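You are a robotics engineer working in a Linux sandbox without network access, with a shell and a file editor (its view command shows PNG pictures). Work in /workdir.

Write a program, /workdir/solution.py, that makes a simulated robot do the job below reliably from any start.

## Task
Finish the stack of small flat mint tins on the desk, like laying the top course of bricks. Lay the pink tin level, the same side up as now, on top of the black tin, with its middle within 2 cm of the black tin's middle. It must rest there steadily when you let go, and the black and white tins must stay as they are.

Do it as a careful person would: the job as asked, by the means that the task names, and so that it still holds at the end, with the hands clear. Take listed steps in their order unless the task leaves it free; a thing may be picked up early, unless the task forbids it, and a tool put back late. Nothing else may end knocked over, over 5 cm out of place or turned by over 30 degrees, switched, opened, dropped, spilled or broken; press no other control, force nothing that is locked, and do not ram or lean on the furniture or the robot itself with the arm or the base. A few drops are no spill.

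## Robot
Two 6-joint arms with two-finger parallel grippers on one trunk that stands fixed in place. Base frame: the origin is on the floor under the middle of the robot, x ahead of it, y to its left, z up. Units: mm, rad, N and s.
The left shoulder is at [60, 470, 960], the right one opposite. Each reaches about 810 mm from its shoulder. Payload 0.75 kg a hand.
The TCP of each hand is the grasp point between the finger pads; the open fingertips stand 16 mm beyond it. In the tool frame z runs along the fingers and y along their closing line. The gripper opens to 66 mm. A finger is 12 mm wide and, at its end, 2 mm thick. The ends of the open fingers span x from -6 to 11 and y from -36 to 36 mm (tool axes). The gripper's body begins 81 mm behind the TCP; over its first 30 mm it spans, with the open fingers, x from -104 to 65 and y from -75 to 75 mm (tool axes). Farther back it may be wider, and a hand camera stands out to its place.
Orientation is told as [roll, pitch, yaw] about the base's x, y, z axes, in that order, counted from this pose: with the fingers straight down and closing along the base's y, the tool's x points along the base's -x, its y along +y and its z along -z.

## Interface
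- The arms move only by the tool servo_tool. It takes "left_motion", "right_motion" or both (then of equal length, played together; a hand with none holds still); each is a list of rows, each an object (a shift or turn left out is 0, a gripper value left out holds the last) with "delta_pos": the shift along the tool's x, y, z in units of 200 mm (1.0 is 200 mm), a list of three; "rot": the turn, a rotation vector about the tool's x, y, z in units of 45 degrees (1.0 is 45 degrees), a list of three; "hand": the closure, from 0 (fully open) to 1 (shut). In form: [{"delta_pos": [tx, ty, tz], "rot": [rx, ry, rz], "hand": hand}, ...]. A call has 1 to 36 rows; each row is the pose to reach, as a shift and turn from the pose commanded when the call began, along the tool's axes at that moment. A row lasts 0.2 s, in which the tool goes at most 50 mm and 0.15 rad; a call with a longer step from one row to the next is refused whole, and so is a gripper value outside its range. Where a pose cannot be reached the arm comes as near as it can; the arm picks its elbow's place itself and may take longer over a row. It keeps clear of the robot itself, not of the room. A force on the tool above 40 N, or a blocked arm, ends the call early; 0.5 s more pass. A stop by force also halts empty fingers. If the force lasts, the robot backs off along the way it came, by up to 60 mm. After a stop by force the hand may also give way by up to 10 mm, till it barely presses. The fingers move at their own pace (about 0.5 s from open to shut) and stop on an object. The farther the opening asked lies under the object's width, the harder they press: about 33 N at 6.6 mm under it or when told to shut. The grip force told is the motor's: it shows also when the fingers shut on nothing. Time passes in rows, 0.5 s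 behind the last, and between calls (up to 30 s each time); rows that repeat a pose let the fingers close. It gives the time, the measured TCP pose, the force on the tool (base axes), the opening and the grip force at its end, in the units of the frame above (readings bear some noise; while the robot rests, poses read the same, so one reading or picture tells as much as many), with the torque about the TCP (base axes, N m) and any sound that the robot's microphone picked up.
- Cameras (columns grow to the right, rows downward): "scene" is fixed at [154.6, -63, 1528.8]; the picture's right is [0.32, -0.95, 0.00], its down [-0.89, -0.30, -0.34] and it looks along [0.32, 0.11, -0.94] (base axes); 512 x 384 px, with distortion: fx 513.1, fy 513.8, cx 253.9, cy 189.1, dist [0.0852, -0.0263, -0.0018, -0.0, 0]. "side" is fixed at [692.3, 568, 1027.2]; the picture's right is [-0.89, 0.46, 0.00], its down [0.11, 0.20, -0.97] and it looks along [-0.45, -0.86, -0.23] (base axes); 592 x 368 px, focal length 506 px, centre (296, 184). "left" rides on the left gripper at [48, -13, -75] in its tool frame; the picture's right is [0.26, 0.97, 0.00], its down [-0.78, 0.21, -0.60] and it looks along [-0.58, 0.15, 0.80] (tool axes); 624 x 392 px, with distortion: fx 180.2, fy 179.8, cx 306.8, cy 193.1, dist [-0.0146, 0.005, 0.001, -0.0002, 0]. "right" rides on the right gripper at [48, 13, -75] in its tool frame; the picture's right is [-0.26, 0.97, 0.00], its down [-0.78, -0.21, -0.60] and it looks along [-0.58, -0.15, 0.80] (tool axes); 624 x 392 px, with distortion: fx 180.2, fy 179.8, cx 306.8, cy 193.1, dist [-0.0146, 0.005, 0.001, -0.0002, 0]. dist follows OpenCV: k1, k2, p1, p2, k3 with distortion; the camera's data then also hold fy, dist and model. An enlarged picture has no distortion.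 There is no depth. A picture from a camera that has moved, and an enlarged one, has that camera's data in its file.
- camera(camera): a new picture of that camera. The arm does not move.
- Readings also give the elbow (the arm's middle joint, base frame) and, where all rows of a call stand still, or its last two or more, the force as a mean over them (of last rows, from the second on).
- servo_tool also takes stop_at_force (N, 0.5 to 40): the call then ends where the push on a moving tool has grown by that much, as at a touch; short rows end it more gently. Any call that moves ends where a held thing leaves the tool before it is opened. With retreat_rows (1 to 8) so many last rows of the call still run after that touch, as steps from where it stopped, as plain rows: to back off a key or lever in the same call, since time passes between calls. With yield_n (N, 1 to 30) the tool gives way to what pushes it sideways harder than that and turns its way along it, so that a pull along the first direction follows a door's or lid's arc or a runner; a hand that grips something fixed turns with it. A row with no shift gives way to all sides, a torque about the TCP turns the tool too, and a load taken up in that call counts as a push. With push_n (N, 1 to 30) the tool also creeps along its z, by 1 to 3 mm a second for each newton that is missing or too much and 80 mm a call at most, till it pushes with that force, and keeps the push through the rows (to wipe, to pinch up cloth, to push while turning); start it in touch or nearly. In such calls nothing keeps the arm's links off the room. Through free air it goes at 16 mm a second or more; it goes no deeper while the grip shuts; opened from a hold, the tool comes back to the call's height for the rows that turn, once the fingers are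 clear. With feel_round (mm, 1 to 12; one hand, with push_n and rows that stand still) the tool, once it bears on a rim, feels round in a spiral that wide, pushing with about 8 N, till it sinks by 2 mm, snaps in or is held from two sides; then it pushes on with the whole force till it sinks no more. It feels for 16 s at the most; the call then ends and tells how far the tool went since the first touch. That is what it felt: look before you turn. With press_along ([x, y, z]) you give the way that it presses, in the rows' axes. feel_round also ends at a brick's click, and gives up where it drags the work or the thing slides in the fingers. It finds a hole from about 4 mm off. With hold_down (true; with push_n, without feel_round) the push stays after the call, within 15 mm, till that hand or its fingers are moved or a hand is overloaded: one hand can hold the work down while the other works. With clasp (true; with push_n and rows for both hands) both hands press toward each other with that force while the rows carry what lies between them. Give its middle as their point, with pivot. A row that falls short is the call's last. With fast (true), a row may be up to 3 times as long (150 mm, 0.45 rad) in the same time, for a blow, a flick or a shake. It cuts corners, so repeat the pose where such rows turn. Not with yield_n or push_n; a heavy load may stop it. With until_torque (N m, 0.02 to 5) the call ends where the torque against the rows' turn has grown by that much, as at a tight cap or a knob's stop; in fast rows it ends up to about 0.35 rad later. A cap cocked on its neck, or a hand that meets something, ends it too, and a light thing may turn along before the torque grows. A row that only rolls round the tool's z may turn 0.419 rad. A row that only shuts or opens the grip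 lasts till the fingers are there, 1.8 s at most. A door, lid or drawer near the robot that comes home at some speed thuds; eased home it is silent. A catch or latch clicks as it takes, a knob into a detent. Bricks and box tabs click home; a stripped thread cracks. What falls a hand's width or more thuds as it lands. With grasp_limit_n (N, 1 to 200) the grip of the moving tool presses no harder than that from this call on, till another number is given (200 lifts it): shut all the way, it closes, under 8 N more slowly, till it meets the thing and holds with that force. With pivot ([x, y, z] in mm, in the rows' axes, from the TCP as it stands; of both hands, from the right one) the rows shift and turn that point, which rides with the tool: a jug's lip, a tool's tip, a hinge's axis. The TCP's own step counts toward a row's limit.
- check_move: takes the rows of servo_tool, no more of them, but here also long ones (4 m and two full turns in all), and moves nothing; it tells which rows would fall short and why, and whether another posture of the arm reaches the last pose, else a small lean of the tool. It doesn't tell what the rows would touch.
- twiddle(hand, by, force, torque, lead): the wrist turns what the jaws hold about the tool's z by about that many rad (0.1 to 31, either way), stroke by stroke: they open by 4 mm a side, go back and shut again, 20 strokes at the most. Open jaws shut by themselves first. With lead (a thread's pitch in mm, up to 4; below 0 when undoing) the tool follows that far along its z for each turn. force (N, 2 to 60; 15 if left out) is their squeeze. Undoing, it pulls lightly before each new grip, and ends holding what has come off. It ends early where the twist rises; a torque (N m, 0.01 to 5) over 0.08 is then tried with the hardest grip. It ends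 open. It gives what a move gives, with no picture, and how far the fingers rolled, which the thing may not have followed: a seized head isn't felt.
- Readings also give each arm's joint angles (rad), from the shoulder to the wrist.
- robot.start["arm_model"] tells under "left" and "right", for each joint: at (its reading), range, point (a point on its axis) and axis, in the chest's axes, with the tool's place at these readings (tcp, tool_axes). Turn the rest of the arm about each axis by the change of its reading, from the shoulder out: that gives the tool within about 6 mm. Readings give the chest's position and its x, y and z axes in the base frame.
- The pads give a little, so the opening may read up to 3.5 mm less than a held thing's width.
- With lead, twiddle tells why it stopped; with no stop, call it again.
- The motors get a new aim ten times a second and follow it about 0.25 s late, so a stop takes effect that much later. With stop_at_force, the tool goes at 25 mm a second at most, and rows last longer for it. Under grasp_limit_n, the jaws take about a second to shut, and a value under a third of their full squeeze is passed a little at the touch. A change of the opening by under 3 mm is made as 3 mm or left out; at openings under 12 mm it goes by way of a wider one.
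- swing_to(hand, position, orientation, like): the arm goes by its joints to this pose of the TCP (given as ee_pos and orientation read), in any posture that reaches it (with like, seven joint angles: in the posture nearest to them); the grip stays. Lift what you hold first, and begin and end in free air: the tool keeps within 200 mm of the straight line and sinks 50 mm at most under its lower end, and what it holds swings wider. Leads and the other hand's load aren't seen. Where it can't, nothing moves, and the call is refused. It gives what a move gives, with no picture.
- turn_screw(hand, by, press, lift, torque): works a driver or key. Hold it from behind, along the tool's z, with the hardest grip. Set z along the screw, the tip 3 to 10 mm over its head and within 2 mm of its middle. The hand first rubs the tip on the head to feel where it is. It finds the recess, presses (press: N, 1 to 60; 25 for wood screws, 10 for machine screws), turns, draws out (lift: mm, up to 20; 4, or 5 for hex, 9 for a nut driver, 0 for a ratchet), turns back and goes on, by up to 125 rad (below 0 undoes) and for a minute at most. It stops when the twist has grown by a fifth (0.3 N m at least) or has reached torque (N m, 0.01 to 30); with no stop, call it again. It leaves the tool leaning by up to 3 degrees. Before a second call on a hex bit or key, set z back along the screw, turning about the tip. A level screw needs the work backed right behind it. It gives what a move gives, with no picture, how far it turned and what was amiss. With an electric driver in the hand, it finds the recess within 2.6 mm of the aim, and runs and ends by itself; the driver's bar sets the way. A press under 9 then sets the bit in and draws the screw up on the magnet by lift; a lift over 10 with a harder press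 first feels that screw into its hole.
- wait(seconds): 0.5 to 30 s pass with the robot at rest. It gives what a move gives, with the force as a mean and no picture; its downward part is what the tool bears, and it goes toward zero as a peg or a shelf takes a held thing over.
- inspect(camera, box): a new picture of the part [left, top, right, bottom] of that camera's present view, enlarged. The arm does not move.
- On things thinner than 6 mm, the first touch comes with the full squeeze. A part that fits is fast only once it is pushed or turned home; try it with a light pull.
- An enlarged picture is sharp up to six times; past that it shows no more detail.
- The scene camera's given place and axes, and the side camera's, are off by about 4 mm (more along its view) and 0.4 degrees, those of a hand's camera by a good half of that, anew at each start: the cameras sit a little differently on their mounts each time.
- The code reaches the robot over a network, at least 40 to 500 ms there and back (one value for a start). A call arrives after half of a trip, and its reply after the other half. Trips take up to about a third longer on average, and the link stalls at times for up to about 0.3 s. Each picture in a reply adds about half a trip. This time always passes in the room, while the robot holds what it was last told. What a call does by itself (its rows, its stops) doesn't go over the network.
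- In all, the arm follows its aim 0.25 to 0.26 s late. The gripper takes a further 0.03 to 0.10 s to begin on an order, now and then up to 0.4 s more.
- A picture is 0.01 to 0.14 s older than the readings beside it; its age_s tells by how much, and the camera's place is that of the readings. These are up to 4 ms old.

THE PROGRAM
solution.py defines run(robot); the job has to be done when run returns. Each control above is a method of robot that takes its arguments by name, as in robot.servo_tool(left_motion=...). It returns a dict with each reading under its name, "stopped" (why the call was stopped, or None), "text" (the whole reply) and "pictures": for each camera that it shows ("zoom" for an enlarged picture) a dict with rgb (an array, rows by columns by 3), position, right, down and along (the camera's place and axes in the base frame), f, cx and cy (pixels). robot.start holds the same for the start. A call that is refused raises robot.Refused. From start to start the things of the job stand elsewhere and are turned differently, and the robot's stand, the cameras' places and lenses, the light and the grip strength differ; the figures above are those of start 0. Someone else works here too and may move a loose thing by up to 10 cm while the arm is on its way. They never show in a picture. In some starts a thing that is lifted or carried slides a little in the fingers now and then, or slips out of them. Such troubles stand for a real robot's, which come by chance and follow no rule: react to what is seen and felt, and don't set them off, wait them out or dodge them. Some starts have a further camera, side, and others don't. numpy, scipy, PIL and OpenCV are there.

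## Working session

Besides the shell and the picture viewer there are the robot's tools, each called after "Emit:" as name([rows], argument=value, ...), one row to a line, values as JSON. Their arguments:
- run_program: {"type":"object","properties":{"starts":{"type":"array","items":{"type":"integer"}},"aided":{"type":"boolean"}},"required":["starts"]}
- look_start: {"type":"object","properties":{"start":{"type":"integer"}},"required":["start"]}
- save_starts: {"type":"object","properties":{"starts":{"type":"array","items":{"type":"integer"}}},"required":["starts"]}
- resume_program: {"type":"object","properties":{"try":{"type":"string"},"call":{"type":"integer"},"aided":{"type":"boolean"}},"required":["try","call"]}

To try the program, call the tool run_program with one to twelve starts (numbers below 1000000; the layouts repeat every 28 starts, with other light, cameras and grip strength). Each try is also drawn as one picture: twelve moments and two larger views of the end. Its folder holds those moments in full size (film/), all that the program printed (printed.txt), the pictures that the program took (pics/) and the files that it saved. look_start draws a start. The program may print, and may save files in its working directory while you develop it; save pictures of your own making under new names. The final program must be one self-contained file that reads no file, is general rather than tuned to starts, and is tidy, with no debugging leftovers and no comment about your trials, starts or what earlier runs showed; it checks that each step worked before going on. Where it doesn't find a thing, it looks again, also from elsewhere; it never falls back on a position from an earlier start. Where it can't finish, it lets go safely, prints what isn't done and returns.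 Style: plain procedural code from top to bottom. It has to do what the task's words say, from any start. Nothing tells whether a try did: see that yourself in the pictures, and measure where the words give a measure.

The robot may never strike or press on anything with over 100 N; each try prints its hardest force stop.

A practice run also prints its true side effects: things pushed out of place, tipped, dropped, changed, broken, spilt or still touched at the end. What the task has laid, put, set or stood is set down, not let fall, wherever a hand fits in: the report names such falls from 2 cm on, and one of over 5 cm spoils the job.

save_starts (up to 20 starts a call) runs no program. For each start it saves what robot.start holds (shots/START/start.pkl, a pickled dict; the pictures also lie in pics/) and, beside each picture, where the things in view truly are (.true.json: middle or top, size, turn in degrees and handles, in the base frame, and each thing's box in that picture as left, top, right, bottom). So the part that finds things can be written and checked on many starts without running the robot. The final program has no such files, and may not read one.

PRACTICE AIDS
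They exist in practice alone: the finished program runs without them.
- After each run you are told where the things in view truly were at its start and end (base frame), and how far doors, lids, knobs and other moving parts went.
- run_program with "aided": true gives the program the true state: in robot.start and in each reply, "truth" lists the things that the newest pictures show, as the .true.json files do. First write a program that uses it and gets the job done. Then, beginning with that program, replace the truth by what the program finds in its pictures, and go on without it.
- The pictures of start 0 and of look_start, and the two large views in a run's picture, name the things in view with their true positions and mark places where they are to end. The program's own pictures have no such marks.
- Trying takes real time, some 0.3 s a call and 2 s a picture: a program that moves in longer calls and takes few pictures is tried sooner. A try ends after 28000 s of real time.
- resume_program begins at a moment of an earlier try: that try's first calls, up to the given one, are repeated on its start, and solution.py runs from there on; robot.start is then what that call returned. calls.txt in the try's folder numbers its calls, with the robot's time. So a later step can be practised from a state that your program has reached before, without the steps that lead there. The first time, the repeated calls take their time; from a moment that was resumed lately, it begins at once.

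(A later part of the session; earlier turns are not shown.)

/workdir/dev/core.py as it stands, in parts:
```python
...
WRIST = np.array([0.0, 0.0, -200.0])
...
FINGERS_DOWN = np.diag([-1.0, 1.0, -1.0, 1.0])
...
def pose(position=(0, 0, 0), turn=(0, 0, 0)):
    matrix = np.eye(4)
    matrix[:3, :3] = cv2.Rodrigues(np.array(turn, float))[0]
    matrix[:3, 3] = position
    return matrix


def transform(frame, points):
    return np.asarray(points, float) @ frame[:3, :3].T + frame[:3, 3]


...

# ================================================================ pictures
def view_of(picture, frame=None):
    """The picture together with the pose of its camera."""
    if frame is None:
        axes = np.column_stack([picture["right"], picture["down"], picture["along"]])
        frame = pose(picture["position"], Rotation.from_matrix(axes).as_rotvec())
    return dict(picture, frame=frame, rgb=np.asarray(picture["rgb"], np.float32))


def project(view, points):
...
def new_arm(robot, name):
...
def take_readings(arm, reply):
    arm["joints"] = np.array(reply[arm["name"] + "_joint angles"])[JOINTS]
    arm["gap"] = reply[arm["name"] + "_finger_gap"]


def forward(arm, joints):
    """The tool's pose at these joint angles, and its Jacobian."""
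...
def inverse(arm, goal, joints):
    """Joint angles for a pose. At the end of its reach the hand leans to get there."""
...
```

```bash
cd /workdir && cat > dev/c1.py <<'E'
exec(open('dev/core.py').read())
import pickle,sys
np.set_printoptions(precision=1,suppress=True,linewidth=220)
L=pickle.load(open(sys.argv[1]+'/log.pkl','rb')); h=sys.argv[2]
class R: start=L[0][2]
arm=new_arm(R,h); r=R.start
cmd=pose(r[h+'_ee_pos'])@FINGERS_DOWN
q0=arm['joints']
for i,(n,k,r) in enumerate(L):
    if i and h+'_motion' not in k: continue
    if i:
        row=k[h+'_motion'][-1]; cmd=cmd@pose(np.multiply(row['delta_pos'],200),np.multiply(row['rot'],np.pi/4))
    take_readings(arm,r); q=arm['joints']; T,J=forward(arm,q)
    FULL_REACH=605.5
    qc=inverse(arm,cmd,q)
    tau=J.T@np.r_[np.array(r[h+'_force'])/1000,r[h+'_wrist_torque']]
    print(i,'reach %.0f %.0f'%(norm(transform(T,WRIST)-arm['pivots'][1]),norm(transform(cmd,WRIST)-arm['pivots'][1])),'dq',((q-q0)*1000).round().astype(int),'lead',(qc-q)*1000,'tau',(-tau).round(2).tolist(),r['stopped'] or '')
    if r['stopped']: print(r['text'][:900])
    q0=q
E
python dev/c1.py runs/006_start5 right | head -48
```

```text
0 reach 500 497 dq [0 0 0 0 0 0] lead [  0.8  -9.7  16.8  -2.4 -19.9  -0.1] tau [0.39, 0.32, 0.19, 0.2, -0.01, 0.04] 
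2 reach 348 340 dq [-508 -780  716   16   27 -515] lead [ -0.6 -21.2  31.1  -4.2 -25.7   1. ] tau [-0.26, -0.07, 3.17, -0.14, 2.48, -0.0] 
55 reach 563 564 dq [  522  1189 -1158   243  -226  2030] lead [ 2.1  7.9 -9.2 -3.9 -8.3  5.2] tau [-0.87, -1.81, -5.35, 0.21, -4.04, 0.03] 
56 reach 558 556 dq [   2   71   37   16 -123  -26] lead [  0.5  -0.3  19.4   7.3 -28.  -13.9] tau [0.07, 2.45, 1.93, -0.13, 0.51, -0.01] 
58 reach 540 538 dq [ -47    2  141  207 -175 -141] lead [-10.    4.6  16.1  14.8 -16.5 -21.3] tau [-0.59, 2.75, 2.19, -0.41, 0.46, 0.05] 
60 reach 545 545 dq [ -5  45 -33 -24   2  22] lead [-4.9  6.5 -0.4  2.7 -9.3 -4.3] tau [-1.37, -1.54, -5.37, 0.35, -3.64, -0.03] 
62 reach 548 548 dq [  5  47 -26   7 -12   2] lead [ -2.7   7.9  -1.6  14.4 -16.5 -19.4] tau [-1.29, -0.88, -4.84, 0.46, -3.82, 0.08] 
64 reach 549 548 dq [ 0  4 -7  0  0  0] lead [ -2.7   3.9   5.4  14.4 -16.5 -19.4] tau [-0.79, 1.14, -1.0, 0.01, -1.36, 0.07] 
65 reach 549 548 dq [0 0 0 0 0 0] lead [ -2.7   3.9   5.4  14.4 -16.5 -19.4] tau [0.11, 1.01, -1.0, 0.24, -1.24, 0.08] 
66 reach 543 541 dq [ -7 -87  46   8  41   7] lead [ -3.  -41.4  12.2   7.2 -13.6  -7.9] tau [1.32, -1.42, 3.67, 0.03, 3.75, 0.11] 
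67 reach 545 544 dq [  0  -4 -13  -5  -1   2] lead [  6.1 -41.1   4.7   1.4 -22.8  -2.3] tau [0.35, -4.59, -2.5, 0.5, -0.35, 0.01] 
68 reach 544 543 dq [ 3  2  7 -3 -6  0] lead [  7.6  -0.6  10.4   1.5 -17.2   3.9] tau [0.96, 2.0, 2.27, -0.09, 0.95, 0.05] 
70 reach 599 598 dq [ -85  295 -611  -54  311   63] lead [ -2.1  -7.5  22.8   4.5 -21.2 -10.6] tau [-0.3, 3.09, 2.51, -0.5, 1.26, -0.03] 
71 reach 598 597 dq [-2  0 18 -2 11 -6] lead [ -4.4  -3.6  21.    1.5 -20.9 -10.1] tau [-2.42, -2.38, -5.52, -0.08, -5.94, -0.04] 
72 reach 600 598 dq [  0  -4 -32  -4  -6   4] lead [ -6.7   1.5  32.7   6.2 -31.  -14.9] tau [1.01, 1.93, 3.13, -0.03, 3.03, 0.02] stopped in row 3 (right hand): the force on the tool passed its limit at 40 N (the readings are from after the stop); the commanded pose is now the measured one
clock: 118.5
left_ee_pos: [299.0, 402.6, 1003.9]
left_orientation: [0.04, -0.044, -0.039]
left_force: [-0.1, 0.8, 0.1]
left_wrist_torque: [-0.14, -0.25, -0.01]
left_finger_gap: 65.8
left_grasp_force: 0.1
left_joint angles: [0.316, -0.368, 0.0, 2.133, -0.052, 1.346, 0.288]
left_elbow: [10.0, 486.0, 1261.0]
right_ee_pos: [537.6, -14.3, 803.8]
right_orientation: [-0.049, 0.48, -1.681]
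right_force: [14.0, 11.0, -0.8]
right_wrist_torque: [-0.26, 0.2, 0.12]
right_finger_gap: 49.0
right_grasp_force: 32.4
right_joint angles: [0.651, 1.197, 0.0, 0.483, 0.408, 1.183, 2.215]
right_elbow: [300.2, -287.9, 1014.0]
right joints allow a turn about the tool's z of: [0.698, -5.236]
chest position: [-0.2, 0.1, 960.0]
chest axes: [[1.0, 0.0, 0.0], [0.0, 1.0, 0.0], [0.0, 0.0, 1.0]]
stops so far: 1, the hardest at 40 N
stopped in row 3 (right hand): the force on the tool passed its limit at 40 N (the readings
73 reach 600 598 dq [ 0 -3 -3 -1  0 -2] lead [ -6.7   9.8  35.2   7.1 -30.8 -12.8] tau [-1.97, -2.42, -4.51, -0.02, -4.72, 0.03] 
74 reach 599 598 dq [ 0  3 17  0 -8 -5] lead [ -6.7  12.1  17.6   7.1 -22.6  -7.6] tau [-1.99, -2.99, -4.37, 0.21, -4.03, 0.12] 
75 reach 598 598 dq [ 0  2 11  3 -6 -2] lead [ -6.7  15.3   6.1   4.1 -16.3  -5.5] tau [-2.07, -2.73, -4.28, 0.15, -4.01, 0.06] 
76 reach 599 598 dq [ 0 -2 -9 -2  6  0] lead [ -6.6  22.5  14.8   6.1 -22.2  -5.5] tau [-1.92, -3.18, -5.13, 0.09, -4.94, 0.02] 
77 reach 600 598 dq [  0  -3 -28  -1  21   5] lead [ -6.8  -1.8  45.3   7.1 -44.3 -11. ] tau [-2.1, -3.19, -4.3, 0.06, -3.92, 0.03] 
78 reach 600 598 dq [ 0  0  0  0 -2  4] lead [ -6.8  -1.8  45.3   7.1 -42.3 -15. ] tau [-0.83, -1.92, -1.96, 0.19, -1.47, 0.08] 
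79 reach 596 595 dq [ -2 -77  79   1  -7   5] lead [ -4.4 -20.2  20.1   2.6 -21.1  -3.1] tau [1.66, 1.24, 5.45, -0.05, 6.43, 0.04] 
80 reach 602 598 dq [   0  -30 -117  -19  108   63] lead [ -4.2 -52.7  94.3   8.5 -58.5 -26.8] tau [2.26, 0.56, 3.88, 0.41, 5.44, 0.04] 
81 reach 358 354 dq [ -387 -1373  1642  -365   155 -1937] lead [  3.   14.   17.2 -15.1 -16.7  12.2] tau [-0.3, -0.2, 3.78, -0.46, 2.9, -0.03] 
85 reach 578 578 dq [  335  1265 -1272   664  -410  1687] lead [ -3.9  31.6  -2.6   5.5 -10.7  -7.8] tau [-2.22, -1.64, -5.09, 0.48, -4.69, -0.04] 
86 reach 573 573 dq [   3   56   57   69  -99 -106] lead [ -5.2  39.2   1.1   9.6 -12.2 -19.5] tau [0.85, 2.89, 1.77, -0.25, 0.21, 0.06] 
```

```bash
cd /workdir && sed -i "s/^cmd=pose.*/cmd=forward(arm,arm['joints'])[0]/; s/'tau',(-tau).round(2).tolist()/'F',r[h+'_force']/; s/if r\['stopped'\]: print.*/if r['stopped']: cmd=T/; s/,r\['stopped'\] or ''/,(r['stopped'] or '')[:9]/" dev/c1.py && python dev/c1.py runs/006_start5 right; python dev/c1.py runs/006_start5 left | tail -32
```

```text
0 reach 500 500 dq [0 0 0 0 0 0] lead [0. 0. 0. 0. 0. 0.] F [0.6, -0.7, 0.7] 
2 reach 348 345 dq [-508 -780  716   16   27 -515] lead [  6.1 -12.1  12.2  -8.8  -3.7  10.2] F [10.0, 4.0, 0.4] 
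55 reach 563 565 dq [  522  1189 -1158   243  -226  2030] lead [  1.5  17.7 -25.2  -3.7  10.   10.8] F [-15.6, -16.0, -0.1] 
56 reach 558 557 dq [   2   71   37   16 -123  -26] lead [  0.1   5.9   9.8   7.  -12.5  -8.4] F [2.5, 2.6, 3.8] 
58 reach 540 539 dq [ -47    2  141  207 -175 -141] lead [-10.1   8.   11.4  10.6  -4.3 -11.7] F [2.0, 3.4, 4.0] 
60 reach 545 545 dq [ -5  45 -33 -24   2  22] lead [-5.   9.5 -4.2 -0.8  2.7  4.3] F [-16.1, -14.5, 3.8] 
62 reach 548 549 dq [  5  47 -26   7 -12   2] lead [ -2.7  10.2  -3.8  11.   -5.3 -11. ] F [-14.5, -13.8, 5.9] 
64 reach 549 549 dq [ 0  4 -7  0  0  0] lead [ -2.7   6.2   3.2  11.   -5.3 -11. ] F [-5.6, -4.7, 4.6] 
65 reach 549 549 dq [0 0 0 0 0 0] lead [ -2.7   6.2   3.2  11.   -5.3 -11. ] F [-4.3, -5.5, 4.3] 
66 reach 543 542 dq [ -7 -87  46   8  41   7] lead [ -3.1 -36.7   5.1   3.1  -0.3   1.8] F [14.6, 13.5, -8.6] 
67 reach 545 545 dq [  0  -4 -13  -5  -1   2] lead [  5.9 -35.9  -3.2  -2.7  -9.1   7.4] F [0.7, -0.3, -7.5] 
68 reach 544 543 dq [ 3  2  7 -3 -6  0] lead [ 7.5  3.3  4.9 -2.  -4.4 12.9] F [5.3, 3.2, 2.1] 
70 reach 599 599 dq [ -85  295 -611  -54  311   63] lead [-2.2  2.3  7.8  1.8 -5.  -1.4] F [5.5, 5.7, 3.3] 
71 reach 598 598 dq [-2  0 18 -2 11 -6] lead [-4.5  5.1  8.3 -0.9 -5.7 -1.5] F [-26.5, -20.0, 4.6] 
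72 reach 600 599 dq [  0  -4 -32  -4  -6   4] lead [ -6.8  11.2  17.9   3.4 -15.   -5.8] F [14.0, 11.0, -0.8] stopped i
73 reach 600 600 dq [ 0 -3 -3 -1  0 -2] lead [ 0.   7.7  3.5  1.  -0.2  1.9] F [-21.1, -15.9, 2.1] 
74 reach 599 600 dq [ 0  3 17  0 -8 -5] lead [  0.    9.4 -12.8   1.1   7.4   6.7] F [-18.4, -13.3, 0.5] 
75 reach 598 600 dq [ 0  2 11  3 -6 -2] lead [  0.1  12.1 -23.1  -1.8  13.1   8.6] F [-18.5, -13.1, 1.1] 
76 reach 599 599 dq [ 0 -2 -9 -2  6  0] lead [  0.1  18.7 -13.4   0.3   6.8   8.4] F [-22.0, -16.8, 1.5] 
77 reach 600 600 dq [  0  -3 -28  -1  21   5] lead [ -0.1  -2.4  10.9   0.8 -12.4   4.2] F [-18.0, -12.6, -0.3] 
78 reach 600 600 dq [ 0  0  0  0 -2  4] lead [ -0.1  -2.4  10.9   0.8 -10.4   0.3] F [-6.5, -4.5, -1.3] 
79 reach 596 598 dq [ -2 -77  79   1  -7   5] lead [  2.3 -16.7 -22.4  -4.   14.3  13.6] F [27.1, 22.3, -5.0] 
80 reach 602 601 dq [   0  -30 -117  -19  108   63] lead [  2.6 -35.4  24.9   1.7 -10.7  -5.8] F [24.7, 18.5, -2.2] 
81 reach 358 361 dq [ -387 -1373  1642  -365   155 -1937] lead [ 11.7   9.1 -14.4 -15.2  19.4  14.5] F [12.2, 5.0, 0.1] 
85 reach 578 580 dq [  335  1265 -1272   664  -410  1687] lead [  3.   24.5 -25.   -5.7  11.6  13.9] F [-21.1, -15.5, 1.3] 
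86 reach 573 574 dq [   3   56   57   69  -99 -106] lead [ 1.7 25.7 -9.1 -2.7  4.6  0.8] F [2.2, -0.2, 4.5] 
88 reach 571 572 dq [ -21   51   16   44  -65 -108] lead [-3.8 22.9 -9.5 -2.9  6.6  2.3] F [3.6, 2.4, 4.3] 
90 reach 577 578 dq [  2  47 -57 -28  11  36] lead [  4.7  22.9 -19.5 -13.8   8.8  17.7] F [-21.5, -14.0, 4.7] 
92 reach 582 583 dq [  5  59 -60 -14  10  26] lead [  2.   20.7 -11.   -6.8   8.9   7. ] F [-22.2, -15.0, 6.8] 
94 reach 583 583 dq [  0   9 -15  -9  12   9] lead [ 2.  11.7  4.   2.2 -3.1 -2. ] F [-17.1, -11.5, 6.5] 
95 reach 583 583 dq [0 0 0 0 0 0] lead [ 2.  11.7  4.   2.2 -3.1 -2. ] F [-17.0, -11.1, 6.3] 
96 reach 577 577 dq [-10 -91  73  56  33 -22] lead [ -5.  -26.8   1.7   0.6  -1.5  -0.2] F [19.1, 13.1, -9.0] 
97 reach 577 579 dq [-4  0 -4  4 -5 -2] lead [ -3.6  15.4 -21.8 -11.1   5.4  14.5] F [-17.2, -10.0, 3.2] 
99 reach 583 584 dq [  2   9 -66 -66  81  64] lead [  1.3  23.4 -17.8  -5.3   7.3   7.6] F [-23.3, -15.5, 4.0] 
100 reach 582 583 dq [  0   7  10   5   1 -10] lead [ 1.7 23.3 -9.5 -2.1  6.7  5.7] F [4.7, 2.9, 3.6] 
103 reach 536 537 dq [-117 -211  407   75  -99 -271] lead [ -3.5 -22.3  -7.7  -8.6   4.5   6.1] F [20.0, 10.5, -8.7] 
105 reach 538 540 dq [ -1  10 -14  -4  -4 -10] lead [ -3.8  23.5 -14.3  -9.2   7.1   4.4] F [-14.1, -7.3, 4.7] 
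106 reach 538 538 dq [ 0 12  4  6 13 -4] lead [-3.9 17.3 -0.7 -9.7  3.5  6.7] F [-8.4, -2.9, 5.1] 
107 reach 538 538 dq [ -2  -5   0 -11 -16   9] lead [ -1.8 -23.3   0.   -5.6   2.3   5.4] F [19.5, 9.4, -8.8] 
108 reach 537 537 dq [ 2 -2  1 12  7 -7] lead [  2.5 -22.2   0.2  -7.1   7.8   0.8] F [19.2, 9.6, -9.3] 
109 reach 537 537 dq [ 0  4  6  0  7 -5] lead [ 2.3 18.6 -5.5 -7.2  0.7  5.8] F [-16.2, -8.1, 4.7] 
110 reach 537 537 dq [ 1  1  0  2  0 -2] lead [ 1.2 22.6 -5.5 -9.2  0.7  7.8] F [-1.4, -0.6, 4.6] 
111 reach 536 537 dq [ 0  7  3 -3 -4  5] lead [ 1.2 20.6 -8.6 -6.2  4.7  2.9] F [-18.0, -8.7, 4.1] 
112 reach 537 537 dq [ 0  2 -2  1  0 -5] lead [ 1.2 23.6 -6.6 -7.3  4.8  7.9] F [-2.4, -2.8, 5.3] 
113 reach 537 537 dq [ 0  2  0  9 -1 -2] lead [  1.1  26.6  -6.6 -16.3   5.8   9.9] F [-7.1, -3.7, 7.2] 
115 reach 537 537 dq [ 0  0 -1 -3  5 -3] lead [  1.4   0.8  -5.9 -13.2   0.8  12.9] F [-11.5, -4.8, -0.7] 
116 reach 537 537 dq [0 0 0 0 0 0] lead [  1.4   0.8  -5.9 -13.2   0.8  12.9] F [1.1, 0.0, -1.5] 
117 reach 536 537 dq [  0 -59   3 -30  36  51] lead [  2.3 -23.9  -4.6 -14.5   1.6  15.1] F [13.1, 5.8, -8.4] 
118 reach 542 544 dq [  -1 -110  -40  -68  103  122] lead [  4.5 -23.  -13.7  -9.3   4.1  12.4] F [0.6, -0.3, -7.8] 
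119 reach 360 361 dq [ -206 -1068   942  -684   383 -1480] lead [ 11.1   0.3  -4.7 -18.   13.   15.7] F [12.1, 4.1, 0.7] 
1 reach 349 345 dq [-348 -506  569   10 -104 -349] lead [ -4.1 -17.8  13.5  -2.5  -3.5  -3.5] F [13.3, -5.1, 5.7] 
6 reach 577 578 dq [   60  1288 -1299   508   -81  1516] lead [  1.5   8.1 -11.8  -2.4   1.9   4.1] F [-29.3, 11.0, 0.1] 
7 reach 575 573 dq [   1   75   23   20 -106  -64] lead [  1.2  -0.   18.5   0.6 -18.4  -7.3] F [-3.0, 1.9, 4.8] 
9 reach 591 590 dq [  18  159 -199  -62   82   16] lead [  1.2  -2.   13.2  -0.6 -11.1  -4.2] F [-33.6, 12.8, 3.7] 
11 reach 600 597 dq [   3  -94 -161  -22  222  115] lead [ -1.5 -66.9  64.4  -2.3 -31.6 -13.9] F [-9.5, 3.2, -6.9] 
12 reach 335 335 dq [  -22 -1468  1692  -520  -173 -1538] lead [ -2.   -9.4  -2.9 -11.4  17.7  -2.1] F [12.7, -5.5, 2.7] 
16 reach 534 536 dq [ -55 1089 -990  366  -14 1402] lead [  0.2  13.  -12.1  -3.2  -2.9   6.2] F [-22.0, 6.1, -0.6] 
17 reach 526 525 dq [   9   75   54   25 -166  -44] lead [-0.4 11.2  6.4 -2.7 -4.4 -5.4] F [5.4, -0.2, 5.9] 
19 reach 526 527 dq [-17  84   0  49 -61 -65] lead [-2.3  9.2 -5.7 -3.2 -2.4 -1.3] F [-11.3, 3.1, 5.2] 
21 reach 526 525 dq [ 10  31   2   3 -21  -3] lead [ 1.3  5.8  6.4 -7.5 -9.3 -0. ] F [-7.5, 2.3, 5.4] 
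23 reach 526 524 dq [-3  2  0 -2 -2  0] lead [ -5.7 -44.3  15.4   2.5 -19.8  -7.6] F [-0.5, 0.3, -7.8] 
25 reach 526 523 dq [ -2  23   0  16 -45 -21] lead [ -3.8   3.6  17.6  -0.3 -18.1  -5.7] F [-6.0, 1.0, 6.0] 
27 reach 525 523 dq [ 0  9  5  7 -4 -9] lead [-4.6  1.2 16.  -3.7 -3.4 -4.3] F [-4.6, 1.4, 4.4] 
29 reach 525 523 dq [0 0 0 0 0 0] lead [-4.6  1.2 16.  -3.7 -3.4 -4.3] F [2.0, -0.9, 3.5] 
30 reach 525 523 dq [0 0 0 0 0 0] lead [-4.6  1.2 16.  -3.7 -3.4 -4.3] F [0.8, 0.0, 4.2] 
31 reach 525 525 dq [  0 -30   0  -4  23   7] lead [ -5.2 -35.3   2.6  -9.8   7.6   6.8] F [16.4, -5.4, -9.5] 
33 reach 572 573 dq [ 476  192 -370  -73   75  566] lead [  2.4   9.5 -13.4   7.5   4.6  -0.3] F [-21.9, 21.6, 5.0] 
34 reach 577 576 dq [  2  17 -50  12  19  -5] lead [  2.5  -2.   11.4  14.1 -12.2  -4.8] F [-20.5, 20.7, 5.0] 
36 reach 571 569 dq [  2 -24  62  11 -57  -9] lead [  1.6 -45.2  19.2   9.3 -12.3  -6.9] F [25.4, -22.7, -9.3] 
37 reach 572 570 dq [ -2   2 -12  -4  12   0] lead [ -1.5 -51.   16.1   5.3 -10.9  -8.5] F [-4.4, 3.6, -7.4] 
39 reach 574 573 dq [ -3  15 -21   0  12  -2] lead [  2.5  -0.9  13.4   2.8 -13.1   1. ] F [-19.5, 18.2, 4.2] 
40 reach 574 573 dq [  8   6   0  -1 -14   4] lead [ 2.8  3.  10.8  1.3 -8.1  1.5] F [7.2, -6.4, 3.4] 
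41 reach 574 573 dq [-5  5  0 -4 14  7] lead [-0.8  1.5  8.9  3.9 -3.4 -5.1] F [-21.9, 19.4, 5.2] 
42 reach 574 573 dq [  0   2   4   4  -5 -18] lead [  4.3 -42.1   3.1   5.7  -7.6   1.1] F [10.4, -8.5, -8.1] 
43 reach 574 573 dq [ 2 -2  0  1 -2  0] lead [ 2.5  4.7  3.6  5.  -5.9  0.9] F [-10.3, 10.2, 5.6] 
44 reach 574 573 dq [ 0  3 -4  0  0  0] lead [ 2.5  6.7  7.6  5.1 -5.9  0.9] F [-22.7, 20.9, 7.3] 
45 reach 574 573 dq [ 0  0  2  0 -3  0] lead [ 2.5 11.7  5.8  5.2 -3.   0.8] F [-5.3, 5.9, 8.6] 
47 reach 575 573 dq [  0   2 -12  -1   5   4] lead [  2.4 -15.8  16.7   5.9  -7.4  -2.9] F [-17.2, 17.3, 1.0] 
48 reach 576 573 dq [  0   0 -11   0  12   0] lead [  2.4 -15.8  27.7   5.9 -19.4  -2.9] F [-19.3, 18.2, 2.9] 
49 reach 575 572 dq [  2 -45  14 -11  47  19] lead [  0.3 -50.9  28.8   5.  -11.4   2.2] F [19.7, -18.3, -9.4] 
50 reach 583 583 dq [   0 -147  -92  -28  225   85] lead [ -0.6 -41.1  -0.8   5.5  -1.8  -1.4] F [-2.8, 3.1, -10.9] 
51 reach 343 343 dq [ -447 -1276  1384  -352   -10 -1951] lead [ 5.7 -8.7  0.8 -6.3  9.7  7.7] F [13.5, -4.8, 2.9] 
```

```bash
cd /workdir && ls runs/006_start5/pics | tr '\n' ' ' | cut -c1-300; cat > dev/pics.py <<'E'
import pickle,sys,cv2,numpy as np
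# usage: pics.py out cols run:n,n run:n
out,cols=sys.argv[1],int(sys.argv[2]); ims=[]
for a in sys.argv[3:]:
    run,ns=a.split(':'); L=pickle.load(open(f'runs/{run}/log.pkl','rb'))
    for n in ns.split(','):
        im=list(L[int(n)][2]['pictures'].values())[0]['rgb'][...,::-1].astype(np.uint8)
        S=1280//cols; s=S/max(im.shape[:2]); im=cv2.resize(im,None,fx=s,fy=s,interpolation=cv2.INTER_AREA)
        M=np.zeros((S,S,3),np.uint8); M[:im.shape[0],:im.shape[1]]=im[:S,:S]
        cv2.putText(M,f'{run} #{n}',(3,12),0,0.45,(0,255,0),1); ims.append(M)
while len(ims)%cols: ims.append(ims[0]*0)
cv2.imwrite(out,np.vstack([np.hstack(ims[i:i+cols]) for i in range(0,len(ims),cols)]))
E
python dev/pics.py v/a.png 4 006_start5:57,59,61,63,98,102,104,121
```

```text
000_left.json 000_left.png 000_right.json 000_right.png 000_scene.json 000_scene.png 000_side.json 000_side.png 004_scene.json 004_scene.png 005_zoom.json 005_zoom.png 006_zoom.json 006_zoom.png 010_zoom.json 010_zoom.png 012_zoom.json 012_zoom.png 017_scene.json 017_scene.png 018_zoom.json 018_zoom
```

View /workdir/v/a.png

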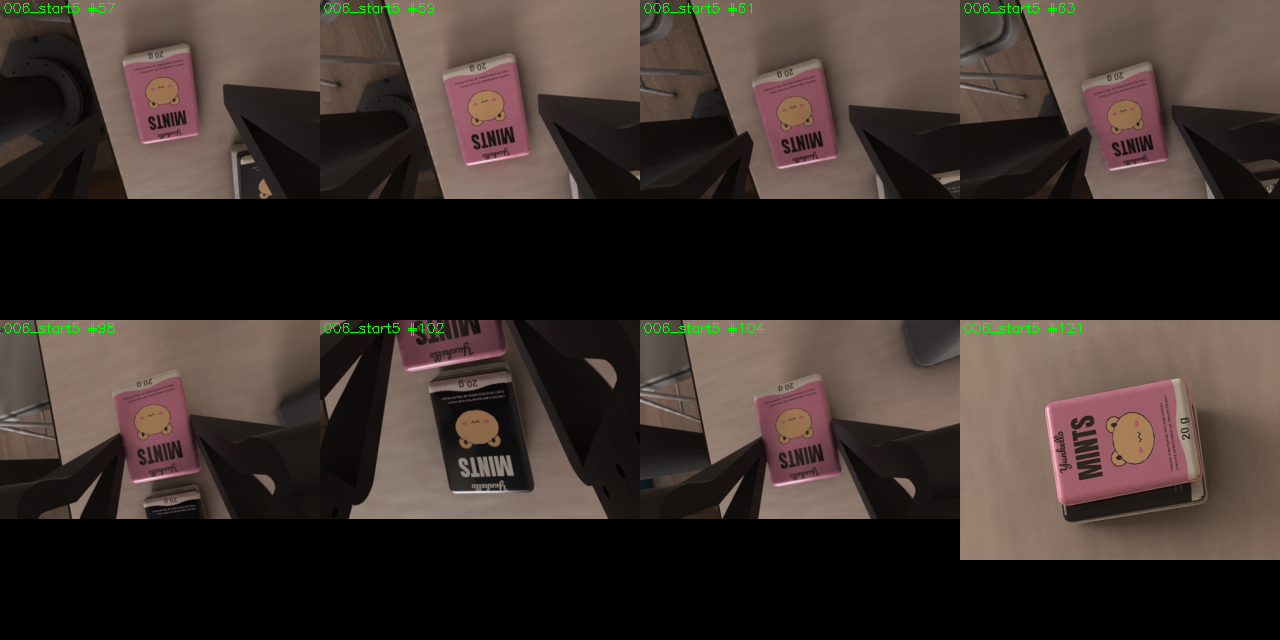

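```bash
cd /workdir && cat > dev/s1.py <<'E'
exec(open('dev/core.py').read())
import pickle
for s in range(40):
    d=pickle.load(open(f'shots/{s}/start.pkl','rb')); v=view_of(d['pictures']['scene'])
    P=np.array([[400,-160,739],[680,-160,739],[400,310,739],[680,310,739],[700,100,739]]); px=project(v,P); H,W=v['rgb'].shape[:2]
    m=np.minimum(px,[W,H]-px).min(1)
    print(s,np.int32(v['position']),int(v['f']),np.int32(m),np.int32(d['left_ee_pos']),np.int32(d['right_ee_pos']),np.int32(d['chest position']))
class R: start=d
print(new_arm(R,'left')['pivots'])
E
python dev/s1.py
```

```text
0 [ 154  -63 1528] 513 [143  91  88  19  42] [382 169 960] [ 385 -161  967] [  0   0 960]
1 [ 234 -141 1560] 513 [172  55  -7  20  26] [414  54 937] [ 459 -282  925] [  0   0 960]
2 [ 510  -90 1560] 487 [ 75 -61 118  19  58] [ 335  113 1024] [ 331 -122  991] [  0   0 960]
3 [ 585   -7 1533] 513 [118 -85  82 -21 -63] [ 376  183 1002] [ 334 -117  994] [  0   0 959]
4 [ 173  -53 1568] 513 [148  88  72  40  53] [434 212 954] [ 412 -195  961] [  0   0 960]
5 [ 613   13 1601] 513 [134   2 108  50  17] [ 382  235 1012] [ 391 -145  937] [  0   0 960]
6 [ 172 -130 1533] 513 [132 105  52  30  55] [ 335  113 1006] [ 388 -224 1013] [  0   0 960]
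7 [ 464  -44 1613] 513 [102  -1  61  32  93] [392 143 969] [ 374 -185 1003] [  0   0 960]
8 [ 678  -96 1522] 513 [148 -43  49 -22 -19] [412 180 946] [ 440 -257  944] [  0   0 960]
9 [ 138   51 1561] 513 [121  88 109  75  72] [419 287 948] [ 389 -149  924] [  0   0 960]
10 [ 123  125 1523] 482 [171  64  61  -2 103] [396 133 948] [ 319 -152 1033] [  0   0 959]
11 [ 674  231 1793] 394 [ 94  52 188  84  62] [ 315  728 1006] [ 379 -175  930] [  0   0 959]
12 [ 584  -86 1560] 513 [125 -58  76  -9  -4] [341  93 969] [ 379 -172  937] [  0   0 960]
13 [ 670  124 1544] 513 [136  23  99 -76 -43] [447 261 957] [405 -96 934] [  0   0 959]
14 [ 324  -94 1572] 513 [110  68  62 -39  40] [ 321  148 1030] [ 359 -213  963] [  0   0 960]
15 [ 199  -25 1565] 513 [112 120  84  70  83] [386 159 948] [ 323 -145  999] [  0   0 960]
16 [ 560   52 1543] 513 [ 140  -52   69 -140 -114] [ 326  139 1015] [ 325 -139 1009] [  0   0 960]
17 [ 490 -195 1584] 513 [77 11 63 60 79] [377 181 970] [ 427 -224  969] [  0   0 959]
18 [ 272  216 1580] 513 [129  90 -19 -19  27] [ 414  252 1022] [ 402 -111  954] [  0   0 960]
19 [ 153  209 1544] 513 [158  91  33  37 142] [447 249 947] [ 332 -122 1011] [  0   0 960]
20 [ 420   97 1612] 449 [125  66  57 -34  57] [ 361  210 1006] [ 340  -99 1028] [  0   0 959]
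21 [ 287   42 1593] 513 [126  79 108  37  46] [436 261 995] [343 -84 993] [  0   0 959]
22 [ 233   17 1576] 403 [166  49  93  63  73] [ 317  156 1022] [ 377 -180  992] [  0   0 959]
23 [ 433 -105 1553] 513 [ 94 -27  65 -27  39] [ 329  129 1005] [ 377 -179  969] [  0   0 960]
24 [ 658   91 1547] 513 [145  38  86 -45 -20] [370 194 990] [ 326 -137  993] [  0   0 960]
25 [ 577  141 1545] 506 [ 154   64   43 -122  -24] [371 192 965] [ 382 -169  948] [  0   0 960]
26 [ 312  -91 1569] 513 [ 92  83 107  -3  59] [385 162 964] [ 376 -181  999] [  0   0 960]
27 [ 312   53 1616] 513 [162  19  92  35  63] [325 140 989] [ 386 -159  964] [  0   0 960]
28 [ 619    5 1506] 513 [ 137  -67   37 -121 -113] [341  94 972] [ 322 -148 1016] [  0   0 960]
29 [ 125  -71 1514] 513 [153  86  -6  14  85] [348  60 971] [ 351 -226 1008] [  0   0 960]
30 [ 165  203 1558] 478 [179  84  48  36 130] [428 219 925] [ 334 -114  991] [  0   0 960]
31 [ 546 -179 1522] 505 [ 42 -75 112  31  73] [ 315  161 1033] [ 334 -117 1018] [  0   0 959]
32 [ 370   79 1591] 513 [101  52  -4 -28  53] [377 179 991] [ 392 -144  971] [  0   0 960]
33 [ 561  267 1579] 438 [130 100  51 -33  74] [ 326  136 1021] [ 322 -145 1003] [  0   0 960]
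34 [ 127   13 1884] 513 [185  82  81  43 114] [410  80 954] [ 438 -237  967] [  0   0 960]
35 [ 416 -224 1552] 513 [45 37 73 77 82] [ 322  145 1015] [ 339 -101 1017] [  0   0 960]
36 [ 488  121 1549] 513 [ 132   66  -21 -121   16] [ 321  149 1030] [ 325 -140 1016] [  0   0 959]
37 [  85  110 1554] 513 [124  98 110 110 104] [467 311 981] [ 328 -133 1007] [  0   0 959]
38 [ 462 -197 1894] 513 [107  25 118  46  90] [342  89 973] [ 329 -127 1007] [  0   0 959]
39 [ 570  -84 1591] 513 [101 -42 110  35  63] [ 329  131 1023] [ 398 -124  949] [  0   0 960]
[[  60.   470.   912. ]
 [  60.   470.   960.1]
 [ 144.4  363.7 1234.2]
 [ 268.8  207.2 1226.8]
 [ 330.9  129.  1223.1]
 [ 330.   130.3 1118.4]]
```

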